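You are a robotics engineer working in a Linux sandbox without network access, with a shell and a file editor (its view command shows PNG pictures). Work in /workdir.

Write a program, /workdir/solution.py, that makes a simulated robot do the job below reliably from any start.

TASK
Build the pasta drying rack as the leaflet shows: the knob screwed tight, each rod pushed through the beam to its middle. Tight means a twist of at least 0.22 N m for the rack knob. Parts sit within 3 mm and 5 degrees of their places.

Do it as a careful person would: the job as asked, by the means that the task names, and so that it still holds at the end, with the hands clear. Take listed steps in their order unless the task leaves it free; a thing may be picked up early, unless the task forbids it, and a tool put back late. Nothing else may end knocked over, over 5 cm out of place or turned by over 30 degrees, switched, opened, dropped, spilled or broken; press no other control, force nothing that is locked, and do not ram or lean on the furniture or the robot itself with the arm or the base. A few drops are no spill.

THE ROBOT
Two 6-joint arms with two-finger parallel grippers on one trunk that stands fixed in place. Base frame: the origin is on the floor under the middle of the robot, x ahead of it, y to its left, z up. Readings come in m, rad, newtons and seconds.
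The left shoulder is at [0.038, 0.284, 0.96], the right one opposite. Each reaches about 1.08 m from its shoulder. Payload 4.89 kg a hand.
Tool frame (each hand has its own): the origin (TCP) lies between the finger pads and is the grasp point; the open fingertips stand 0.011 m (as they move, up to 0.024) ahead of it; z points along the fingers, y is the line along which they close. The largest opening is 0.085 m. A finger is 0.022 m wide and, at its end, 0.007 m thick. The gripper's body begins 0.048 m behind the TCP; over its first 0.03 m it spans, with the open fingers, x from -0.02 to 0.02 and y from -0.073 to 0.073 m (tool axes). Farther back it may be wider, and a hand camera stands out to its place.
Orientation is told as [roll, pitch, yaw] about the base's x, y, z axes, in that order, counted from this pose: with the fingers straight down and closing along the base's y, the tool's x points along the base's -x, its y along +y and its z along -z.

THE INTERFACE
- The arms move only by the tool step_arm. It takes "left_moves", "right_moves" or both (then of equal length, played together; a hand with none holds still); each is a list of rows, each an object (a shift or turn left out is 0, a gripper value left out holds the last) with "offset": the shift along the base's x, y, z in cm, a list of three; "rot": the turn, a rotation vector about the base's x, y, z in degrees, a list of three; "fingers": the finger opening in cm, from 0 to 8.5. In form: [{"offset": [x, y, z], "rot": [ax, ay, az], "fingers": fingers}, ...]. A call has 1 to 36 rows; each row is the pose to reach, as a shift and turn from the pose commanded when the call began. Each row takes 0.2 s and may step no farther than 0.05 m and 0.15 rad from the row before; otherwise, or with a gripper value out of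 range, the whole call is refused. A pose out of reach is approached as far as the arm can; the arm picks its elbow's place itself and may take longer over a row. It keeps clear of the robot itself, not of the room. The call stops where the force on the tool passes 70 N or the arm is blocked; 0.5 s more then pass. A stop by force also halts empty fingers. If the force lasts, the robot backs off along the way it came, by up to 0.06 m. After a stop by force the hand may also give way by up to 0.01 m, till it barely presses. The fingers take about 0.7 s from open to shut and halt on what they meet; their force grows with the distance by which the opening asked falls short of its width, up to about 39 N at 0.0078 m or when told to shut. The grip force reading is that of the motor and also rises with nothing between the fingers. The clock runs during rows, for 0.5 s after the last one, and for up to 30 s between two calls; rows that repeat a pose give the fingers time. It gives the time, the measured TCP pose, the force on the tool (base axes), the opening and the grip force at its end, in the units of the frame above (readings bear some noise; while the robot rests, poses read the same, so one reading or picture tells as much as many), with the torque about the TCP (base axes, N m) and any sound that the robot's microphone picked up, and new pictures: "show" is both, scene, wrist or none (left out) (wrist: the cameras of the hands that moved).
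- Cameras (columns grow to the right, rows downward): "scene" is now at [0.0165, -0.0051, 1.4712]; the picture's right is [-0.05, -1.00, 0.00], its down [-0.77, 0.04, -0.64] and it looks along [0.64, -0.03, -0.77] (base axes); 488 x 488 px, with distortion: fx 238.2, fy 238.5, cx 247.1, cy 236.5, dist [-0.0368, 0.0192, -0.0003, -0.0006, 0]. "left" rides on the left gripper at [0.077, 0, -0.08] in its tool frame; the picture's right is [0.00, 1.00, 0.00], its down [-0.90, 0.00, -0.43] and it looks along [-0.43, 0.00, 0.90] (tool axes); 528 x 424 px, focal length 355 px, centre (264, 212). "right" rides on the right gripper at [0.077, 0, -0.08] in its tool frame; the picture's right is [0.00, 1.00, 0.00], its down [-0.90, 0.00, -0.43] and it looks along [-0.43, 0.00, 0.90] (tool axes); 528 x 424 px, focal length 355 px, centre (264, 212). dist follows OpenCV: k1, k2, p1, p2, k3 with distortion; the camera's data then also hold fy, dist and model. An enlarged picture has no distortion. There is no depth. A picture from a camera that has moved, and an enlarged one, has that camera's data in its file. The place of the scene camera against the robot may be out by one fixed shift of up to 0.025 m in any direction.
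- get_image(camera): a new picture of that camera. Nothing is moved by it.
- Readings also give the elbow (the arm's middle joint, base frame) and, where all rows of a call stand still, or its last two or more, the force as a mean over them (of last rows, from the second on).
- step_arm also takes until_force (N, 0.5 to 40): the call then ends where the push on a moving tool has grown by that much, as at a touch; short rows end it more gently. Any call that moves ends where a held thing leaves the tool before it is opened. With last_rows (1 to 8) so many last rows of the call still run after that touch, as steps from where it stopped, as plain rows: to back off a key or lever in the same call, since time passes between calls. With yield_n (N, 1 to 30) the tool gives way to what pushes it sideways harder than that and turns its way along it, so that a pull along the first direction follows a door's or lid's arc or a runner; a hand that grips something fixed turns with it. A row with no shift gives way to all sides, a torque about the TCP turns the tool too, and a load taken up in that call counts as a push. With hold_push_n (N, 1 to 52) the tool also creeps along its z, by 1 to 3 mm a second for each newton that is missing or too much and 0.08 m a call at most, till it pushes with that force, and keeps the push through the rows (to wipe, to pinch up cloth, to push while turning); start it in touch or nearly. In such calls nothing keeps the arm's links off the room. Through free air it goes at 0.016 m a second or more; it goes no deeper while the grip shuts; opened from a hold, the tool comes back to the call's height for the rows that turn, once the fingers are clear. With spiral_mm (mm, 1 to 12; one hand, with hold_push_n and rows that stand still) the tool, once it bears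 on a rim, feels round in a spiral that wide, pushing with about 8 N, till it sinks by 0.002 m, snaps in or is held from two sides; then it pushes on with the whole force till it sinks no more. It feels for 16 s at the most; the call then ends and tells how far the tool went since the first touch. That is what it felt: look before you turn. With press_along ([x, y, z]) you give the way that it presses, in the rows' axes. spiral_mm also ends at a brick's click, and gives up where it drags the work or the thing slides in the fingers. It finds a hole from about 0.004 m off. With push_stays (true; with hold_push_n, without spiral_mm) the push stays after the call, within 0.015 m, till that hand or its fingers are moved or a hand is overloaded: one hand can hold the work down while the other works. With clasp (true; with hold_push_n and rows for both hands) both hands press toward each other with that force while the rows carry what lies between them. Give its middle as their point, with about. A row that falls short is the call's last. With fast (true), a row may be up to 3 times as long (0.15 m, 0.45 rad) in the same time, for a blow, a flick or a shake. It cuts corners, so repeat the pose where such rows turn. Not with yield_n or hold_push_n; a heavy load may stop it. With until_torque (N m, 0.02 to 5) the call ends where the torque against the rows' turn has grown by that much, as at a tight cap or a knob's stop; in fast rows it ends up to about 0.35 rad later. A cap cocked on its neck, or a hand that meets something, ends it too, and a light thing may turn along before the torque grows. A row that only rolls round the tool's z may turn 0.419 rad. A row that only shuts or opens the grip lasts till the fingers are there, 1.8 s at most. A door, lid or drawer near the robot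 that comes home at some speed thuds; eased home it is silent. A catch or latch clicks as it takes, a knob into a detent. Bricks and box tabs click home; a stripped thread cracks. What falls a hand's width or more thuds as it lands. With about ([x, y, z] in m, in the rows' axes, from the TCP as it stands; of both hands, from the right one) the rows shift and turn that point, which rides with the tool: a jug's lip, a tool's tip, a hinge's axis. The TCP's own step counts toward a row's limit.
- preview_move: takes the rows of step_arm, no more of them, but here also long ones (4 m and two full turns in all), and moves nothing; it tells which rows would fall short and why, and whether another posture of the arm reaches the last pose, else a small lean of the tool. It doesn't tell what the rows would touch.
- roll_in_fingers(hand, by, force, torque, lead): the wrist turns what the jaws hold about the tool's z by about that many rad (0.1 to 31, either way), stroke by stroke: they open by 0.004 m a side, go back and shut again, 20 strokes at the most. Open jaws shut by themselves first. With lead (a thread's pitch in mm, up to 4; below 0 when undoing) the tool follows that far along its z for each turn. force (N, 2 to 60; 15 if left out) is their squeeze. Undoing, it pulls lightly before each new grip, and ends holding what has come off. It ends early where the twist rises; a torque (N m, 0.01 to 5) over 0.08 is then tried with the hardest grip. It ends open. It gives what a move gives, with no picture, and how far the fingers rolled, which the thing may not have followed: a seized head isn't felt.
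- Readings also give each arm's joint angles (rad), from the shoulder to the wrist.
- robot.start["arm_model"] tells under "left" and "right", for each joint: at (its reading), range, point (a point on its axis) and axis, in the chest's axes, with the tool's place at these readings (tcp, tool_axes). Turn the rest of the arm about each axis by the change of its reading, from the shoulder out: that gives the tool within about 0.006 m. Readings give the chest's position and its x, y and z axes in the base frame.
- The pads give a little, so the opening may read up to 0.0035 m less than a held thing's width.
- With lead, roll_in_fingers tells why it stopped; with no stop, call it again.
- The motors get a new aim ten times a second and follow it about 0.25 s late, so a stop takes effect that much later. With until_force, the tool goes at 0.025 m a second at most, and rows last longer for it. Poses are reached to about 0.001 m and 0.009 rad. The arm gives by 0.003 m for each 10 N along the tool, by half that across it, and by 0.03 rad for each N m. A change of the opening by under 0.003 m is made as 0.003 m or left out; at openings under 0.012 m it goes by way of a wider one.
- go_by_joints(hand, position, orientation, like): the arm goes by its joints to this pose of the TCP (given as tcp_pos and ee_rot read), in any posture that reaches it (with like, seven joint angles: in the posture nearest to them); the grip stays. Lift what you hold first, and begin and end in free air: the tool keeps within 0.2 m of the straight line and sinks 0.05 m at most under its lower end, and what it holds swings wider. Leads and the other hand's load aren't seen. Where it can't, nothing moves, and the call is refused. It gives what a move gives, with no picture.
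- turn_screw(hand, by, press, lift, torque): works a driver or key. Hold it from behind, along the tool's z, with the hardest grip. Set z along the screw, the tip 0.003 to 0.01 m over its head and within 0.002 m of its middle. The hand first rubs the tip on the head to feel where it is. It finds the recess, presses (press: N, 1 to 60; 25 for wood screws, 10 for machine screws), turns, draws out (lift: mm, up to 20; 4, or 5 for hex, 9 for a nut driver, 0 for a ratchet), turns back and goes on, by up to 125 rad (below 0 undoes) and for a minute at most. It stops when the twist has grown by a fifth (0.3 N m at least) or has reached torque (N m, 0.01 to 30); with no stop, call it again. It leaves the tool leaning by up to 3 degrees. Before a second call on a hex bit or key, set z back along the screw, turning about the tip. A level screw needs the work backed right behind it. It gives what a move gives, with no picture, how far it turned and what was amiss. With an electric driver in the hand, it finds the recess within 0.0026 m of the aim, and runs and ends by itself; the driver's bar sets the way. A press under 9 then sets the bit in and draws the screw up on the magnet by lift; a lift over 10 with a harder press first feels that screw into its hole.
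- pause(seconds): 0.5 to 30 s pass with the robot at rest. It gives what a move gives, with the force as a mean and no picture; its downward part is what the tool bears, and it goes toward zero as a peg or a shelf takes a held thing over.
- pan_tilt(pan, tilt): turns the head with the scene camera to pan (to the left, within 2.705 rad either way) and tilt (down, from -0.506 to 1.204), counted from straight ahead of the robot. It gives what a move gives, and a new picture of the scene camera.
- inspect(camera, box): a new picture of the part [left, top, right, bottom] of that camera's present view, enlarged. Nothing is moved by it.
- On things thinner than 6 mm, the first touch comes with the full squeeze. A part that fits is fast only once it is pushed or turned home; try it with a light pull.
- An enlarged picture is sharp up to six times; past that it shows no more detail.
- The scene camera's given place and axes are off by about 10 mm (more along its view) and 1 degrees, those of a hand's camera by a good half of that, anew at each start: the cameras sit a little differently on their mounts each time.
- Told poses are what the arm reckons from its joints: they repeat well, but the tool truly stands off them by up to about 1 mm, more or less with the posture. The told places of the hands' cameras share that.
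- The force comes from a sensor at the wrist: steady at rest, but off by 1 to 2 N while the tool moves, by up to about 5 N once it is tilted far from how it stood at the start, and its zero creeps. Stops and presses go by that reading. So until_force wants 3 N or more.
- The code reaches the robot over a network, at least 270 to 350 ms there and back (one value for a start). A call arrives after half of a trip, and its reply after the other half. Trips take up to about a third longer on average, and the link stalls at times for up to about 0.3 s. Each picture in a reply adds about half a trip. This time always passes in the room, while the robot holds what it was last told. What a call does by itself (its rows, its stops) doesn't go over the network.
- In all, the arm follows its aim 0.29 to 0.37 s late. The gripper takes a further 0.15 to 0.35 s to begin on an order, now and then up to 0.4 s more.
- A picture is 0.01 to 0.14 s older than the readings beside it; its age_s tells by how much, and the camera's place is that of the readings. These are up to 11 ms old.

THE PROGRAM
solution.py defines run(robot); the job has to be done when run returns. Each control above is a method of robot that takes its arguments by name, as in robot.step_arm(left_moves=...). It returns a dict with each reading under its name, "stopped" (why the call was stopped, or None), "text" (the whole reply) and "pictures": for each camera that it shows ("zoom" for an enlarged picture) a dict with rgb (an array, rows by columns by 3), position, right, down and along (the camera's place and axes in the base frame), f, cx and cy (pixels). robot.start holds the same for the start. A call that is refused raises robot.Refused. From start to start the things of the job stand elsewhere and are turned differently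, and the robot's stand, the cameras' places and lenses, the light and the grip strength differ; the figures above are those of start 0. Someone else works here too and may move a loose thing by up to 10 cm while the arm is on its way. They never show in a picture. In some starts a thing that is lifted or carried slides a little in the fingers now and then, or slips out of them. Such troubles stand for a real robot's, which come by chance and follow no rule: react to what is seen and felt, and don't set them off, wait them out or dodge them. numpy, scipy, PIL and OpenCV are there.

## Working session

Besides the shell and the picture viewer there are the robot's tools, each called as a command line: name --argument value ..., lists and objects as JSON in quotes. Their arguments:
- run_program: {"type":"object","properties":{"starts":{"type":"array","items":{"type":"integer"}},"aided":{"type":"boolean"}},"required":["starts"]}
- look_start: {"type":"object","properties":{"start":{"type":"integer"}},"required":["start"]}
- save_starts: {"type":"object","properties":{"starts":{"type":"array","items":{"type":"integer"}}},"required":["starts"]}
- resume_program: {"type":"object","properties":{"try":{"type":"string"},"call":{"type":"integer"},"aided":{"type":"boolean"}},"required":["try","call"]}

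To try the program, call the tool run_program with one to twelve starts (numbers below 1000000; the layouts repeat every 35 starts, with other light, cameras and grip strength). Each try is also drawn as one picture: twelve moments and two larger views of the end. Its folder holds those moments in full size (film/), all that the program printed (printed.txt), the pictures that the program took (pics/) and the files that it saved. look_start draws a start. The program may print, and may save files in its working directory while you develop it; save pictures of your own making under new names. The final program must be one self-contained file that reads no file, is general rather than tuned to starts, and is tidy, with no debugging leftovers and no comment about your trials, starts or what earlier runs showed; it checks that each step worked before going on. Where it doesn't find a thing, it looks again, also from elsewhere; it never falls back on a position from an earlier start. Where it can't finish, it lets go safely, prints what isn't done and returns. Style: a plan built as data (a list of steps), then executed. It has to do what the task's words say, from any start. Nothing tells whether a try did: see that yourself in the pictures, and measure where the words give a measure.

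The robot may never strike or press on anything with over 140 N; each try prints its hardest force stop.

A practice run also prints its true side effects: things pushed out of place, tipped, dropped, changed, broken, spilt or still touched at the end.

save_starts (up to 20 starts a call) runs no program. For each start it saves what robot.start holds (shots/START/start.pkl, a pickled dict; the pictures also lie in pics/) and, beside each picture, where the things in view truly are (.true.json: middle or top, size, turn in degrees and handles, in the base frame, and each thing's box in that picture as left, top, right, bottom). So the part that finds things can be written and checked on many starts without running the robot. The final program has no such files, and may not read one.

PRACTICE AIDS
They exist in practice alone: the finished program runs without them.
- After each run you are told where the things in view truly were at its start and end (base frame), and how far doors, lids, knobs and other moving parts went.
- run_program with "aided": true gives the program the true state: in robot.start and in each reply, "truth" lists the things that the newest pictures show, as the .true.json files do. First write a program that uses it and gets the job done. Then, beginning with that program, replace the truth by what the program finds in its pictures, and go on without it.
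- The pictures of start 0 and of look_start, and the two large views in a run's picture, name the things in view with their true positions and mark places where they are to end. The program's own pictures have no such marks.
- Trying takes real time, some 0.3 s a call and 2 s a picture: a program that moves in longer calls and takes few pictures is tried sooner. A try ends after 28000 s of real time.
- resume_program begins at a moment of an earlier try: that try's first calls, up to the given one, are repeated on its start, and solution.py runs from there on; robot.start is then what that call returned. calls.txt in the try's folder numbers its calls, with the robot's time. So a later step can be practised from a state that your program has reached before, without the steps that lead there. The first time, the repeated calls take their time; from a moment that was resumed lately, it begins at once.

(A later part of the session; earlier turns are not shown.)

```bash
cd /workdir && cat dev/c_parts.py dev/d_arm.py
```

```text
# ---------------------------------------------------------------- the parts
# Base, beam, spacer and knob count from the middle of their underside, the post from the middle of its foot
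# (x toward the stud), a rod from its middle (x along it).

PLATE_HALF, PLATE_TOP, BOSS_HALF, BOSS_TOP, SOCKET_HALF, SOCKET_FLOOR = 0.095, 0.020, 0.032, 0.036, 0.0124, 0.006
POST_HALF, POST_TOP, STUD_TOP, STUD_RADIUS = 0.012, 0.235, 0.277, 0.003
BEAM_HALF, BEAM_SIDE, BEAM_TOP, NOTCH_HALF, NOTCH_DEPTH = 0.14, 0.013, 0.030, 0.0123, 0.006
HOLES, HOLE_HEIGHT, HOLE_RADIUS, BORE_RADIUS = (0.04, -0.04, 0.08, -0.08, 0.12, -0.12), 0.017, 0.00535, 0.0035
SPACER_RADIUS, SPACER_TOP, SPACER_CHAMFER, SPACER_MOUTH = 0.0125, 0.009, 0.0005, 0.0043
KNOB_RADIUS, KNOB_TOP, KNOB_BORE = 0.017, 0.027, 0.0033
KNOB_PROFILE = [(0.012, 0), (0.012, 0.006), (KNOB_RADIUS, 0.010), (KNOB_RADIUS, 0.023), (0.013, KNOB_TOP)]   # radius, height
ROD_RADIUS, ROD_HALF, BAND_HALF, ROD_CHAMFER, ROD_FLAT = 0.005, 0.1201, 0.013, 0.0025, 0.0034
PLAY = HOLE_RADIUS - ROD_RADIUS
RAIL, RAIL_HALF, RAIL_TOP, BOARD_END, BOARD_TOP = (0.062, 0.078), 0.125, 0.017, 0.121, 0.006


def base_outline(eye):
    return np.vstack([square(PLATE_HALF, PLATE_TOP, 0.005), square(BOSS_HALF, BOSS_TOP, 0.003),
                      square(SOCKET_HALF, BOSS_TOP, 0.0015)])


def post_outline(eye):
    body = box_edges((0, -POST_HALF, -POST_HALF), (POST_TOP, POST_HALF, POST_HALF), eye, 0.002)
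    stud = flanks((POST_TOP + 0.002) * X, (STUD_TOP - 0.002) * X, STUD_RADIUS, eye, 0.0007)
    core = block((0.001, -0.011, -0.011), (POST_TOP - 0.001, 0.011, 0.011))
    return np.vstack([body, stud[~hidden(stud[:, :3], eye, [core])]])


def beam_outline(eye):
    edges = box_edges((-BEAM_HALF, -BEAM_SIDE, 0), (BEAM_HALF, BEAM_SIDE, BEAM_TOP), eye, 0.003)
    out = [edges[(np.abs(edges[:, 0]) > NOTCH_HALF + 0.001) | (edges[:, 2] > NOTCH_DEPTH)]]
    if eye[2] - BEAM_TOP > 0.2 * norm(eye):
        out.append(circle((0, 0, BEAM_TOP), BORE_RADIUS, count=20))
    side = np.sign(eye[1]) * BEAM_SIDE
    if eye[2] < 0.5 * norm(eye):
        notch = [(-NOTCH_HALF, -side, 0), (-NOTCH_HALF, side, 0), (-NOTCH_HALF, side, NOTCH_DEPTH),
                 (NOTCH_HALF, side, NOTCH_DEPTH), (NOTCH_HALF, side, 0), (NOTCH_HALF, -side, 0)]
        lines = [line(a, b, 0.001) for a, b in zip(notch, notch[1:])]
        out += lines if eye[2] < -0.1 * norm(eye) else lines[1:-1]
    if eye[2] < -0.4 * norm(eye):
        out.append(circle((0, 0, NOTCH_DEPTH), BORE_RADIUS, count=20))
    for x in HOLES:
        if abs(eye[1]) - BEAM_SIDE > 0.3 * norm(eye - x * X):
            out.append(circle((x, side, HOLE_HEIGHT), HOLE_RADIUS, X, Z, 28))
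    return np.vstack(out)


def spacer_outline(eye):
    faces = [circle(SPACER_TOP * Z, SPACER_RADIUS - SPACER_CHAMFER, count=48), circle(SPACER_TOP * Z, SPACER_MOUTH)]
    rims = [facing_arc(circle(z * Z, SPACER_RADIUS, count=48), z * Z, eye, 0.25)
            for z in (SPACER_CHAMFER, SPACER_TOP - SPACER_CHAMFER)]
    return np.vstack(faces + rims)


def knob_outline(eye):
    radii, heights = np.array(KNOB_PROFILE).T
    out = [circle(z * Z, radius, count=int(3000 * radius)) for radius, z in KNOB_PROFILE] + [circle(0 * Z, KNOB_BORE)]
    if norm(eye[:2]) > 0.4 * norm(eye):
        out += [flanks(heights[k] * Z, heights[k + 1] * Z, radii[k], eye, 0.001) for k in (0, 2)]
    edges = np.vstack(out)
    sight = eye - edges[:, :3]
    rays = edges[:, None, :3] + np.arange(0.0015, 0.04, 0.002)[:, None] * (sight / norm(sight, axis=1)[:, None])[:, None]
    inside = norm(rays[..., :2], axis=-1) < np.interp(rays[..., 2], heights, radii, 0, 0)
    return edges[~inside.any(1)]


def rod_outline(eye):
    end = ROD_HALF - ROD_CHAMFER
    out = [flanks(-end * X, end * X, ROD_RADIUS, eye, 0.004)]
    ring = circle((0, 0, 0), 1, Y, Z, 40)[:, :3]
    upper = ring @ eye - ROD_RADIUS > 0.4 * norm(eye[1:])
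    for side in (1, -1):
        band, rim, flat = (circle(side * x * X, radius, Y, Z, 40)
                           for x, radius in ((BAND_HALF, ROD_RADIUS), (end, ROD_RADIUS), (ROD_HALF, ROD_FLAT)))
        sight = eye - flat[:, :3]
        chamfer = np.sum((ring * ROD_CHAMFER + side * (ROD_RADIUS - ROD_FLAT) * X) * sight, 1) > 0
        out += [band[upper], rim[upper & ~chamfer], flat[chamfer | (side * sight[:, 0] > 0.1 * norm(sight[0]))]]
    return np.vstack(out)


def rest_outline(eye):
    out = [line((side * x, -RAIL_HALF, RAIL_TOP), (side * x, RAIL_HALF, RAIL_TOP), 0.005) for side in (1, -1) for x in RAIL]
    for side in (1, -1):
        out.append(line((-RAIL[0], side * BOARD_END, BOARD_TOP), (RAIL[0], side * BOARD_END, BOARD_TOP), 0.005))
        out += [line((s * RAIL[0], side * RAIL_HALF, RAIL_TOP), (s * RAIL[1], side * RAIL_HALF, RAIL_TOP)) for s in (1, -1)]
    return np.vstack(out)


def upright_block(half_x, half_y, bottom, top):
    return block((-half_x, -half_y, bottom), (half_x, half_y, top))


def lying_block(half, start, end):
    return block((start, -half, -half), (end, half, half))


@dataclass(eq=False)
class Kind:
    name: str
    outline: object
    blocks: list
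    width: float    # between the fingers
    level: float    # of its own frame over the table
    period: float   # the degrees after which it looks the same; 0 if it is round


BASE = Kind("base", base_outline, [upright_block(PLATE_HALF, PLATE_HALF, 0, PLATE_TOP),
                                   upright_block(BOSS_HALF, BOSS_HALF, PLATE_TOP, BOSS_TOP)], 2 * BOSS_HALF, 0, 90)
POST = Kind("post", post_outline, [lying_block(POST_HALF, 0, POST_TOP), lying_block(STUD_RADIUS, POST_TOP, STUD_TOP)],
            2 * POST_HALF, POST_HALF, 360)
BEAM = Kind("beam", beam_outline, [upright_block(BEAM_HALF, BEAM_SIDE, 0, BEAM_TOP)], 2 * BEAM_SIDE, 0, 180)
SPACER = Kind("spacer ring", spacer_outline, [upright_block(0.012, 0.012, 0, SPACER_TOP)], 2 * SPACER_RADIUS, 0, 0)
KNOB = Kind("knob", knob_outline, [upright_block(0.016, 0.016, 0, KNOB_TOP)], 2 * KNOB_RADIUS, 0, 0)
ROD = Kind("rod", rod_outline, [lying_block(ROD_RADIUS, -ROD_HALF, ROD_HALF)], 2 * ROD_RADIUS, ROD_RADIUS, 180)
REST = Kind("rod rest", rest_outline,
            [block((side * RAIL[0], -RAIL_HALF, 0), (side * RAIL[1], RAIL_HALF, RAIL_TOP)) for side in (1, -1)]
            + [block((-RAIL[0], side * 0.095, 0), (RAIL[0], side * 0.131, BOARD_TOP)) for side in (1, -1)], 0, 0, 180)


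# ---------------------------------------------------------------- the gripper

OPEN = 0.085
PAD_HALF, PAD_LENGTH, PAD_THICK, PAD_CORNER, PAD_RUBBER = 0.011, 0.0376, 0.00667, 0.0048, 0.00157
NOMINAL_MOUNT = shift(0.077, 0, -0.0795) @ turn(Y, -25.45) @ turn(Z, 90)


def fingertip(opening):
    """How far the fingertips stand ahead of the TCP; they swing on an arc as they close."""
    return np.sqrt(0.05643 ** 2 - (opening / 2 - 0.00595) ** 2) - 0.0316


def pad_outline(opening):
    def outline(eye):
        out = []
        tip = fingertip(opening)
        corner = np.array([PAD_HALF - PAD_CORNER, 0, tip - PAD_CORNER])
        for side in (1, -1):
            def at(x, outward, back):
                return x, side * (opening / 2 + 0.00013 + outward), tip - back

            crest = flanks(corner + Y * side * (opening / 2 + 0.001), corner + Y * side * (opening / 2 + 0.0065),
                           PAD_CORNER, eye, 0.0004)
            out += [crest[crest[:, 2] > corner[2]],
                    line(at(-PAD_HALF, 0, 0.006), at(-PAD_HALF, 0, 0.036), 0.001),
                    line(at(-0.006, 0, 0), at(0.006, 0, 0), 0.001),
                    line(at(-PAD_HALF, 0, PAD_LENGTH), at(-PAD_HALF, 0.0024, PAD_LENGTH), 0.0005),
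                    line(at(PAD_HALF, 0.002, PAD_LENGTH), at(PAD_HALF, PAD_THICK, PAD_LENGTH), 0.0004),
                    line(at(PAD_HALF, PAD_THICK, 0.005), at(PAD_HALF, PAD_THICK, 0.036), 0.001),
                    line(at(PAD_HALF, PAD_RUBBER, 0.005), at(PAD_HALF, PAD_RUBBER, 0.036), 0.001)]
        return np.vstack(out)
    return outline


def finger_screens(opening):
    """Blocks that cover the fingers in a picture."""
    tip, inner = fingertip(opening), opening / 2 - 0.0006
    return [block((-x, side * inner, back), (x, side * (inner + thick), front)) for side in (1, -1)
            for x, thick, back, front in ((0.0118, 0.0085, -0.03, tip + 0.0008), (0.009, 0.018, -0.04, tip - 0.005),
                                          (0.021, 0.04, -0.07, tip - 0.036))]


def hand_balls(opening):
    """Centres and radii of balls that fill the hand, in the tool frame."""
    tip, half = fingertip(opening), opening / 2
    balls = [(0, 0, -0.075, 0.027), (0, 0, -0.11, 0.042), (0, 0, -0.15, 0.042), (0, 0, -0.19, 0.046),
             (0, 0, -0.242, 0.062), (0.077, 0, -0.09, 0.03), (0.045, 0, -0.11, 0.025)]
    for side in (1, -1):
        balls += [(x, side * (half + 0.0035), tip - back, 0.0035) for x in (-0.007, 0, 0.007) for back in (0.004, 0.01)]
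        balls += [(x, side * (half + 0.007), tip - 0.021, 0.007) for x in (-0.005, 0.005)]
        balls += [(0, side * (half + 0.011), tip - 0.04, 0.013), (0, side * (half / 2 + 0.032), -0.062, 0.021)]
    return np.array(balls)


def carried(frames, balls):
    """The balls at each of these poses."""
    centres = np.einsum("...ij,bj->...bi", frames[..., :3, :3], balls[:, :3]) + frames[..., None, :3, 3]
    return np.concatenate([centres, np.broadcast_to(balls[:, 3:], centres.shape[:-1] + (1,))], -1)


def clearance(balls, blocks):
    """The least distance between any of the balls and any of the blocks."""
    least = np.full(balls.shape[:-2], np.inf)
    for frame, half in blocks:
        out = np.abs((balls[..., :3] - frame[:3, 3]) @ frame[:3, :3]) - half
        apart = norm(np.maximum(out, 0), axis=-1) + np.minimum(out.max(-1), 0) - balls[..., 3]
        least = np.minimum(least, apart.min(-1))
    return least


def fill(blocks, spacing=0.015):
    """Points (balls of no size) over the faces of the blocks."""
    out = []
    for frame, half in blocks:
        grid = np.stack(np.meshgrid(*[np.linspace(-h, h, 2 + int(2 * h / spacing)) for h in half]), -1).reshape(-1, 3)
        out.append(apply(frame, grid))
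    return np.pad(np.vstack(out), ((0, 0), (0, 1)))


def sweep(view, outline, frame, candidates, blur, count):
    """Of the candidate moves of a pose, so many unlike ones that bring its outline nearest to edges in the view."""
    points, _, normals = visible_outline(view, outline, frame)
    if not len(points):
        return []
    image = np.log(20 + cv2.GaussianBlur(view.rgb, (0, 0), 1.2))
    dx, dy = (cv2.Sobel(image, cv2.CV_32F, *way) / 8 for way in ((1, 0), (0, 1)))
    angles = np.arange(8) * np.pi / 8
    maps = np.stack([cv2.GaussianBlur(np.minimum(norm(dx * float(np.cos(a)) + dy * float(np.sin(a)), axis=2), 0.05),
                                      (0, 0), blur) for a in angles])
    which = np.round(np.arctan2(normals[:, 1], normals[:, 0]) / np.pi * 8).astype(int) % 8
    local = inv(view.camera) @ frame @ candidates
    seen = np.einsum("cij,pj->cpi", local[:, :3, :3], points) + local[:, None, :3, 3]
    pixels = np.round(view.centre + view.f * seen[..., :2] / np.maximum(seen[..., 2:], 1e-3)).astype(int)
    inside = view.holds(pixels, 0)
    pixels *= inside[..., None]
    merits, chosen = np.sum(maps[which, pixels[..., 1], pixels[..., 0]] * inside, 1), []
    for _ in range(count):
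        best = merits.argmax()
        chosen.append(frame @ candidates[best])
        merits[np.mean(np.abs(np.sum((pixels - pixels[best]) * normals, -1)), 1) < 1.5 * blur] = -1
    return chosen


def lattice(*ranges):
    """Poses on a grid: for each of x, y, z (m) and the turns about them (degrees) a half range and a step."""
    ranges = list(ranges) + [None] * (6 - len(ranges))
    axes = [np.zeros(1) if r is None else np.arange(-round(r[0] / r[1]), round(r[0] / r[1]) + 1) * r[1] for r in ranges]
    grid = np.stack(np.meshgrid(*axes), -1).reshape(-1, 6)
    out = np.tile(np.eye(4), (len(grid), 1, 1))
    out[:, :3, 3], out[:, :3, :3] = grid[:, :3], Rotation.from_rotvec(np.radians(grid[:, 3:])).as_matrix()
    return out


def track(outline, views, guess, freedom, reach, moves, carriers=None):
    """Like fit, but where the outline isn't clearly at the guess, it is also sought at these moves of it."""
    def merit(fitted):
        return (fitted.support + fitted.weakest) * min(1, fitted.count / max(1, 0.85 * fits[0].count))

    fits = [fit(outline, views, guess, freedom, reach, carriers)]
    if fits[0].quality < CLEAR:
        carrier = carriers[0] if carriers else np.eye(4)
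        blur = np.clip(0.0007 * pixels_per_metre(views[0], outline, carrier @ guess), 1.5, 10)
        starts = [inv(carrier) @ start for start in sweep(views[0], outline, carrier @ guess, moves, blur, 8)]
        fits += [fit(outline, views, start, freedom, reach, carriers) for start in starts]
        fits.append(fit(outline, views, max(fits, key=merit).pose, freedom, reach / 2, carriers))
    return max(fits, key=merit)


def find_mount(shots):
    """The camera's pose on the hand, from pictures of the empty fingers: (picture, opening) pairs."""
    views = [View(picture, NOMINAL_MOUNT) for picture, _ in shots]
    outlines = [pad_outline(opening) for _, opening in shots]
    (tool,) = sweep(views[0], lambda eye: outlines[0](eye)[::2], np.eye(4), lattice(*[(0.024, 0.0015)] * 3), 2.0, 1)
    fitted = fit(outlines[0], views[:1], tool, (0.01, 0.01, 0.01, 1, 1, 1), 0.002)
    fitted = fit(outlines, views, fitted.pose, (0.01, 0.01, 0.01, 1, 1, 1), 0.0007)
    return inv(fitted.pose) @ NOMINAL_MOUNT, fitted.support


PINCH = shift(z=0.015)   # where the pads bear on a thing, in the tool's frame


def find_grip(kind, grip, views):
    """How a held thing has moved from this pose in the tool's frame: it may slide between the pads or swing about them."""
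    def sought(swing):
        return track(moved(kind.outline, grip), views, PINCH @ turn(Y, swing) @ inv(PINCH), (0.002, 0.0003, 0.002, 0.3, 2, 0.3),
                     0.002, slides, [view.tool for view in views])

    def merit(fitted):
        return fitted.quality * min(1, fitted.count / max(1, first.count)) ** 0.5 - 0.1 * (fitted is not first)

    slides = lattice((0.012, 0.0015), None, (0.012, 0.0015), None, (12, 1.5), (2, 2) if kind is ROD else None)
    best = first = sought(0)
    for swing in (18, -18, 36, -36, 54, -54, 72, -72, 90, -90):
        if best.quality > 0.8:
            break
        other = sought(swing)
        if other.count > 30:
            best = max(best, other, key=merit)
    return best


# ---------------------------------------------------------------- the arms

def spun(vectors, axis, angles):
    """Vectors turned about an axis, each by its angle."""
    cos, sin = np.cos(angles)[..., None], np.sin(angles)[..., None]
    return vectors * cos + np.cross(axis, vectors) * sin + axis * (vectors @ axis)[..., None] * (1 - cos)


def angle_about(axis, a, b):
    return np.arctan2(np.cross(a, b) @ axis, np.sum(a * b, -1) - (a @ axis) * (b @ axis))


class Arm:
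    """The joints of one arm: from angles to poses, and back in the posture in which it starts."""

    def __init__(self, model, chest):
        self.joints = [k for k, axis in enumerate(model["axis"]) if norm(axis) > 0.5]
        self.zero, limits, points, axes = (np.array(model[key])[self.joints] for key in ("at", "range", "point", "axis"))
        self.low, self.high = (limits + (0.04, -0.04)).T
        self.low[2], self.low[4], self.high[4] = 0.17, 0.27, np.pi - 0.27
        self.points, self.axes = points + chest, axes / norm(axes, axis=1)[:, None]
        self.tool = pose(model["tcp"] + np.array(chest), np.array(model["tool_axes"]).T)
        p, a = self.points, self.axes
        self.wrist = p[5] + (p[4] - p[5]) @ a[5] * a[5]
        links = [(2, p[2], p[3], 8), (3, p[3], p[4] + 0.1 * (p[4] - p[3]), 3), (4, p[4], self.wrist, 3)]
        self.links = [(k, np.pad(np.linspace(start, end, count), ((0, 0), (0, 1)), constant_values=0.058))
                      for k, start, end, count in links]

    def follow(self, angles):
        """The tool's poses at these rows of joint angles, and balls that fill the forearm and the wrist."""
        frames = [np.eye(4)]
        for point, axis, change in zip(self.points, self.axes, (angles - self.zero).T):
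            joint = np.tile(np.eye(4), (len(angles), 1, 1))
            joint[:, :3, :3] = Rotation.from_rotvec(change[:, None] * axis).as_matrix()
            joint[:, :3, 3] = point - joint[:, :3, :3] @ point
            frames.append(frames[-1] @ joint)
        return frames[-1] @ self.tool, np.concatenate([carried(frames[k + 1], balls) for k, balls in self.links], 1)

    def solve(self, tools):
        """Joint angles for each of the tool's poses, and whether the arm reaches it."""
        p, a = self.points, self.axes
        up, across = a[0], a[1]
        change = np.asarray(tools) @ inv(self.tool)
        wrist = change[:, :3, :3] @ self.wrist + change[:, :3, 3] - p[0]
        aside = across @ (self.wrist - p[0]) / norm(np.cross(wrist, up), axis=1)
        side = np.sign(angle_about(up, self.wrist - p[0], across))
        first = angle_about(up, across, wrist) + side * np.arccos(np.clip(aside, -1, 1))
        wrist, last_axis, mark = (spun(v, up, -first) for v in (wrist, change[:, :3, :3] @ a[5], change[:, :3, :3] @ a[4]))
        pitch = angle_about(across, a[4], np.cross(across, last_axis) * np.sign(np.cross(across, a[5]) @ a[4]))
        span = wrist + p[0] - spun(self.wrist - p[3], across, pitch) - p[1]
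        upper, fore, span = (v - (v @ across)[..., None] * across for v in (p[2] - p[1], p[3] - p[2], span))
        cos = (np.sum(span ** 2, 1) - upper @ upper - fore @ fore) / (2 * norm(upper) * norm(fore))
        bend = angle_about(across, upper, fore)
        third = np.sign(bend) * np.arccos(np.clip(cos, -1, 1)) - bend
        second = angle_about(across, upper + spun(fore, across, third), span)
        fifth = angle_about(a[4], a[5], spun(last_axis, across, -pitch))
        sixth = angle_about(a[5], a[4], spun(spun(mark, across, -pitch), a[4], -fifth))
        turns = [first, second, third * (a[2] @ across), (pitch - second - third) * (a[3] @ across), fifth, sixth]
        angles = self.low + (self.zero + np.stack(turns, 1) - self.low) % (2 * np.pi)
        return angles, np.all(angles <= self.high, 1) & (np.abs(cos) < 1)


def find_route(start, goal, free):
    """Joint angles from start to goal, by way of places in between where the straight way isn't free."""
    if free(start, goal):
        return [start, goal]
    chance = np.random.default_rng(0)
    trees = [[start]], [[goal]]
    for attempt in range(500):
        spread = (0.1 + attempt / 400) * np.array([0.6, 0.8, 1.2, 1.2, 0.6, 0.8])
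        via = start + chance.uniform(-0.1, 1.1) * (goal - start) + chance.normal(size=6) * spread
        if not free(via, via):
            continue
        links = []
        for tree in trees:
            nearest = sorted(tree, key=lambda way: norm(way[-1] - via) + 0.2 * len(way))[:4]
            links.append(next((way + [via] for way in nearest if free(way[-1], via)), None))
        if all(links):
            way, short = links[0] + links[1][-2::-1], [0]
            while short[-1] < len(way) - 1:
                short.append(next(k for k in range(len(way) - 1, short[-1], -1)
                                  if k == short[-1] + 1 or free(way[short[-1]], way[k])))
            return [way[k] for k in short]
        for tree, link in zip(trees, links):
            if link:
                tree.append(link)
    return None
```

```bash
cd /workdir && cat dev/e_hand.py dev/f_find.py
```

```text
class Trouble(Exception):
    """Something didn't go as it should."""


@dataclass(eq=False)
class Thing:
    kind: Kind
    pose: np.ndarray

    def blocks(self, grow=0.0):
        return placed(self.pose, self.kind.blocks, grow)


def camera_pose(picture):
    axes = np.array([picture["right"], picture["down"], picture["along"]]).T
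    return pose(picture["position"], Rotation.from_matrix(axes).as_matrix())


def steps_between(a, b, step):
    distance, angle = gap(a, b)
    count = int(max(distance / step, angle / min(6.0, 300 * step))) + 1
    return [between(a, b, (k + 1) / count) for k in range(count)]


class Hand:
    """One arm with its gripper and camera. Its poses count as the camera's told place has them."""

    def __init__(self, robot, readings, side):
        self.robot, self.readings, self.side = robot, readings, side
        self.arm = Arm(readings["arm_model"][side], readings["chest position"])
        self.lens, self.mount, self.offset, self.aim = None, NOMINAL_MOUNT, np.eye(4), self.told
        self.held = None      # the kind of thing in the fingers
        self.grip = None      # its pose in the tool's frame
        self.home = None      # the place that it was taken from
        self.way_out = None   # the pose to draw back to from close work
        self.steadying = False   # it holds the post of the rack
        self.in_vain = []     # poses at which it failed to take a thing

    def call(self, control, **arguments):
        reply = getattr(self.robot, control)(**arguments)
        self.readings.update(reply)
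        return reply

    def read(self, name):
        return np.array(self.readings[f"{self.side}_{name}"])

    @property
    def told(self):
        return pose(self.read("tcp_pos"), Rotation.from_euler("xyz", self.read("ee_rot")).as_matrix()) @ DOWN

    @property
    def tool(self):
        return self.told @ self.offset

    @property
    def target(self):
        return self.aim @ self.offset

    @property
    def opening(self):
        return float(np.clip(self.read("opening"), 0, OPEN))

    @property
    def angles(self):
        return self.read("joint angles")[self.arm.joints]

    def load(self, tool, grow=0.0):
        """The blocks of the held thing, with the tool at this pose."""
        return placed(tool @ self.grip, self.held.blocks, grow) if self.held else []

    def blocks(self, angles):
        """Blocks round this arm, for the other one to keep away from."""
        (tool,), (balls,) = self.arm.follow(angles[None])
        hand = [block((-0.045, -0.045, -0.25), (0.1, 0.045, -0.07)), block((-0.02, -0.075, -0.08), (0.02, 0.075, 0.024))]
        return [Block(pose(ball[:3]), np.full(3, 0.055)) for ball in balls] + placed(tool, hand)

    def room(self, angles, opening, blocks, load=()):
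        """How far the arm, the hand and its load keep from the blocks at each row of joint angles."""
        tools, arm = self.arm.follow(angles)
        hand = carried(tools, np.vstack([hand_balls(opening), *load]))
        apart = norm(hand[:, 5:, None, :3] - arm[:, None, :8, :3], axis=-1) - hand[:, 5:, None, 3]
        return np.minimum(clearance(np.concatenate([arm, hand], 1), blocks), apart.min((1, 2)) - 0.04)

    def effort(self, tools, opening, blocks, margin=0.002):
        """How awkward each of these poses is for the arm; endless where it lacks the reach or the room."""
        angles, _ = self.arm.solve(tools)
        slack = np.minimum(angles - self.arm.low, self.arm.high - angles).min(1)
        good = slack > 0.15
        if good.any():
            good[good] = self.room(angles[good], opening, blocks) > margin
        return np.where(good, 0.3 * np.abs(angles[:, 5]) + 2 * np.maximum(0.5 - slack, 0), np.inf)

    def play(self, tools, opening=None, **options):
        """Takes the tool through these poses, a row each. Returns why it stopped short, if it did."""
        for first in range(0, len(tools), 26):
            way = [tool @ inv(self.offset) for tool in tools[first:first + 26]]
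            rows = [{"offset": (100 * (to[:3, 3] - self.aim[:3, 3])).tolist(),
                     "rot": np.degrees(rotvec(to @ inv(self.aim))).tolist()} for to in way]
            if opening is not None:
                rows[0]["fingers"] = 100 * opening
            stopped = self.call("step_arm", **{f"{self.side}_moves": rows}, **options)["stopped"]
            if stopped:
                fine = [p for a, b in zip([self.aim] + way, way) for p in steps_between(a, b, 0.0002)]
                self.aim = min(fine, key=lambda p: norm(p[:3, 3] - self.read("tcp_pos")))
            else:
                self.aim = way[-1]
            distance, angle = gap(self.aim, self.told)
            if distance > 0.012 or angle > 4:
                self.aim, stopped = self.told, stopped or "fell short"
            self.check_load()
            if stopped:
                return stopped
        return None

    def straight(self, goal, step=0.02, rest=0, **options):
        """Goes straight to a pose, or from each to the next of several."""
        way = [self.target, *np.reshape(goal, (-1, 4, 4))]
        return self.play([p for a, b in zip(way, way[1:]) for p in steps_between(a, b, step)] + way[-1:] * rest, **options)

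    def glide(self, goal, step=0.02, rest=0, opening=None):
        """The same through free air."""
        stopped = self.straight(goal, step, rest, opening=opening)
        if stopped:
            raise Trouble(f"the {self.side} hand was stopped: {stopped}")

    def travel(self, goal, blocks, opening=None):
        """Goes to a pose by a way that keeps clear of the blocks."""
        (end,), (reached,) = self.arm.solve([goal])
        if not reached:
            raise Trouble(f"the {self.side} arm doesn't reach there")
        load = fill(self.load(np.eye(4)), 0.025) if self.held else ()
        widest = max(self.opening, opening or 0)
        start = self.angles
        least = self.room(np.array([start, end]), widest, blocks, load) - 0.002
        if least[1] < -0.005:
            raise Trouble(f"there is no room for the {self.side} hand")

        def spaced(a, b):
            return np.linspace(a, b, 2 + int(norm(b - a) / 0.02))

        def free(a, b):
            angles = spaced(a, b)
            needed = np.minimum(least[0] + 0.05 * norm(angles - start, axis=1), least[1] + 0.05 * norm(angles - end, axis=1))
            return (np.all((angles >= np.minimum(self.arm.low, start)) & (angles <= np.maximum(self.arm.high, start)))
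                    and np.all(self.room(angles, widest, blocks, load) > np.minimum(needed, 0.03)))

        way = find_route(start, end, free)
        if way is None:
            raise Trouble(f"the {self.side} arm finds no way")
        rows = []
        for a, b in zip(way, way[1:]):
            tools = self.arm.follow(spaced(a, b))[0]
            spans = np.array([gap(p, q) for p, q in zip(tools, tools[1:])]) / (0.035, 6.0)
            count = int(spans.max() * len(spans)) + 1
            rows += [*self.arm.follow(np.linspace(a, b, count + 1)[1:])[0], tools[-1]]
        self.way_out = None
        stopped = self.play(rows[:-2] + [goal] * 3, opening)
        self.aim = self.told
        if stopped:
            raise Trouble(f"the {self.side} arm was stopped on its way: {stopped}")

    def settle(self, goal, point, way):
        """Comes up to the goal along this way, and again with a better aim till this point of the tool is on its line."""
        for _ in range(4):
            self.play(steps_between(self.target, pose(-0.007 * way) @ goal, 0.02) + [pose(-0.0035 * way) @ goal, goal, goal])
            miss = apply(goal, point) - apply(self.tool, point)
            miss -= (miss @ way) * way
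            if not 0.0003 < norm(miss) < 0.005:
                break
            self.aim = pose(-0.9 * miss) @ self.aim

    def set_fingers(self, opening):
        self.call("step_arm", **{f"{self.side}_moves": [{"fingers": 100 * opening}]})

    def check_load(self):
        if self.held and self.opening < self.held.width - 0.006:
            name, self.held = self.held.name, None
            raise Trouble(f"the {name} slipped out of the fingers")

    def let_go(self, opening):
        """Opens the fingers and draws them back."""
        self.held, self.steadying = None, False
        self.set_fingers(opening)
        self.aim = self.told
        self.way_out = self.target @ shift(z=-0.06)
        self.glide(self.way_out)

    def picture(self, box=None):
        if box is None:
            return self.call("get_image", camera=self.side)["pictures"][self.side]
        return self.call("inspect", camera=self.side, box=[int(b) for b in box])["pictures"]["zoom"]

    def calibrate(self):
        """Finds how the camera sits on the hand, from pictures of the empty fingers."""
        shots = []
        for opening, close_up in ((0.06, False), (0.04, True), (0.025, True), (OPEN, False)):
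            self.call("step_arm", **{f"{self.side}_moves": [{"fingers": 100 * opening}] * 7})
            if not shots:
                self.lens = self.picture()
            height, width = self.lens["rgb"].shape[:2]
            box = (width / 4, height / 2, 3 * width / 4, height) if close_up else None
            shots.append((self.picture(box) if shots else self.lens, self.opening))
        self.mount, support = find_mount(shots)
        return support > PLAUSIBLE

    def look(self, blocks=None):
        """A view from the hand's camera; if blocks are given, enlarged to just hold them."""
        box = None
        if blocks:
            whole = View(self.lens, self.tool @ self.mount)
            pixels = np.clip(whole.pixels(fill(blocks, 0.05)[:, :3]), 0, whole.size)
            share = np.clip(np.max((pixels.max(0) - pixels.min(0) + 12) / whole.size), 0.2, 1)
            corner = np.clip((pixels.max(0) + pixels.min(0) - share * whole.size) / 2, 0, (1 - share) * whole.size)
            box = np.r_[corner, corner + share * whole.size] if share < 0.9 else None
        picture = self.picture(box)
        tool = camera_pose(picture) @ inv(NOMINAL_MOUNT)
        self.offset = inv(self.told) @ tool
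        return View(picture, tool @ self.mount, tool, placed(tool, finger_screens(self.opening)))

    def regard(self, *views):
        """Measures how the held thing sits in the fingers."""
        fitted = find_grip(self.held, self.grip, views or [self.look(self.load(self.tool, 0.006))])
        if fitted.quality > PLAUSIBLE:
            self.grip = fitted.pose @ self.grip
        return fitted.quality > PLAUSIBLE


# ---------------------------------------------------------------- finding things on the table

CELL = 0.003
GRID = np.stack(np.meshgrid(np.arange(0.45, 1.16, CELL), np.arange(-0.75, 0.75, CELL), indexing="ij"), -1)


def corners(blocks):
    return fill(blocks, 1.0)[:, :3]


def plan_view(views, height):
    """How green each cell of the table's plan is at this height, most of all in the nearest view; NaN if unseen."""
    points = np.dstack([GRID, np.full(GRID.shape[:2], height)])
    total, weights = np.zeros((2, *GRID.shape[:2]))
    for view in views:
        red, green, blue = np.moveaxis(view.smooth, -1, 0)
        image = np.clip((green - np.maximum(red, blue)) / (green + red + 10), -0.01, 0.06)
        for screen in view.screens:
            box = corners([screen])
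            if apply(inv(view.camera), box)[:, 2].min() > 0.005:
                cv2.fillConvexPoly(image, cv2.convexHull(np.round(view.pixels(box)).astype(np.int32)), np.nan)
        seen = cv2.remap(image, view.pixels(points).astype(np.float32), None, cv2.INTER_LINEAR, borderValue=np.nan)
        weight = np.isfinite(seen) * norm(points - view.camera[:3, 3], axis=2) ** -12
        total, weights = total + weight * np.nan_to_num(seen), weights + weight
    return (total / np.where(weights > 0, weights, np.nan)).astype(np.float32)


def table_edges(views, top):
    """The lines (normal and offset) that bound the green table top."""
    green = plan_view(views, top)
    patches = cv2.connectedComponents(cv2.erode((green > 0.015).astype(np.uint8), np.ones((3, 3))))[1]
    sure = np.bincount(patches[green > 0.04], minlength=patches.max() + 1)
    sure[0] = 0
    return ConvexHull(GRID[(sure > 0.15 * sure.max())[patches]]).equations


def stencil(kind, yaw):
    """Weights that answer to the thing's footprint with bare table all round it."""
    half = int(norm(corners(kind.blocks)[:, :2], axis=1).max() / CELL) + 6
    cells = np.stack(np.meshgrid(*[CELL * np.arange(-half, half + 1)] * 2, indexing="ij"), -1) @ turn(Z, yaw)[:2, :2]
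    if kind.period:
        out = np.min([np.max(np.abs(cells - b.frame[:2, 3]) - b.half[:2], -1) for b in kind.blocks], 0)
    else:
        out = norm(cells, axis=-1) - kind.width / 2
    inside, around = np.clip(0.5 - out / CELL, 0, 1), np.clip(2 - np.abs(out - 0.009) / CELL, 0, 1)
    return (inside / inside.sum() - around / around.sum()).astype(np.float32) / 2


def likely_places(kind, views, level, edges, count):
    """The poses at which the plan view looks most like the thing, and how much."""
    height = level + kind.blocks[0].frame[2, 3] + 0.7 * kind.blocks[0].half[2]
    solid = np.nan_to_num(1 - 2 * np.clip(plan_view(views, height) / 0.05, 0, 1))
    on_table = np.max(GRID @ edges[:, :2].T + edges[:, 2], -1) < -0.015
    solid *= on_table
    yaws = np.arange(0, kind.period or 1, 2.5 if kind is ROD else 4)
    answers = np.stack([cv2.filter2D(solid, -1, stencil(kind, yaw), borderType=cv2.BORDER_CONSTANT) for yaw in yaws])
    best = answers.max(0) * on_table
    for _ in range(count):
        cell = np.unravel_index(best.argmax(), best.shape)
        at = pose((*GRID[cell], level)) @ turn(Z, yaws[answers[:, cell[0], cell[1]].argmax()])
        yield at, best[cell]
        local = (GRID - GRID[cell]) @ at[:2, :2]
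        best[np.all(np.abs(local) < np.maximum(0.7 * kind.blocks[0].half[:2], 0.015), -1)] = 0


def find(kind, views, top, edges, known, count):
    """Up to so many things of this kind that the views show beside the known ones."""
    screens = [b for thing in known if not (kind is ROD and thing.kind is REST) for b in thing.blocks(0.005)]
    views = [view.behind(screens) for view in views]
    freedom = (0.01, 0.01, 0.01 if kind in (BASE, ROD) else 0, 0, 0, 3 if kind.period else 0)
    ends = [np.eye(4)] + [shift(x=POST_TOP) @ turn(Z, 180)] * (kind is POST)
    level = top + (ROD_RADIUS + RAIL_TOP) / 2 if kind is ROD else top + kind.level
    candidates = []
    for at, likeness in likely_places(kind, views, level, edges, count + 3):
        view = max(views, key=lambda v: len(visible_outline(v, kind.outline, at)[0]) ** 2 / norm((v.camera - at)[:3, 3]))
        fitted = max((fit(kind.outline, [view], at @ end, freedom, 0.007) for end in ends),
                     key=lambda f: (f.support - 0.5) * f.count)
        levels = top + np.array([ROD_RADIUS, RAIL_TOP] if kind is ROD else [kind.level])
        if kind is not BASE:
            fitted.pose[2, 3] = min(levels, key=lambda z: abs(z - fitted.pose[2, 3]))
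        if likeness > 0.4 and fitted.support > PLAUSIBLE:
            candidates.append((likeness * fitted.support, Thing(kind, fitted.pose)))
    found = []
    for _, thing in sorted(candidates, key=lambda entry: -entry[0]):
        frame, half = thing.blocks()[0]
        axis = carried(frame, np.linspace(-1, 1, 21)[:, None] * (half[0], 0, 0, 0))
        if np.mean(clearance(axis[:, None], [b for other in known + found for b in other.blocks()]) < 0.003) < 0.4:
            found.append(thing)
    return found[:count]
```

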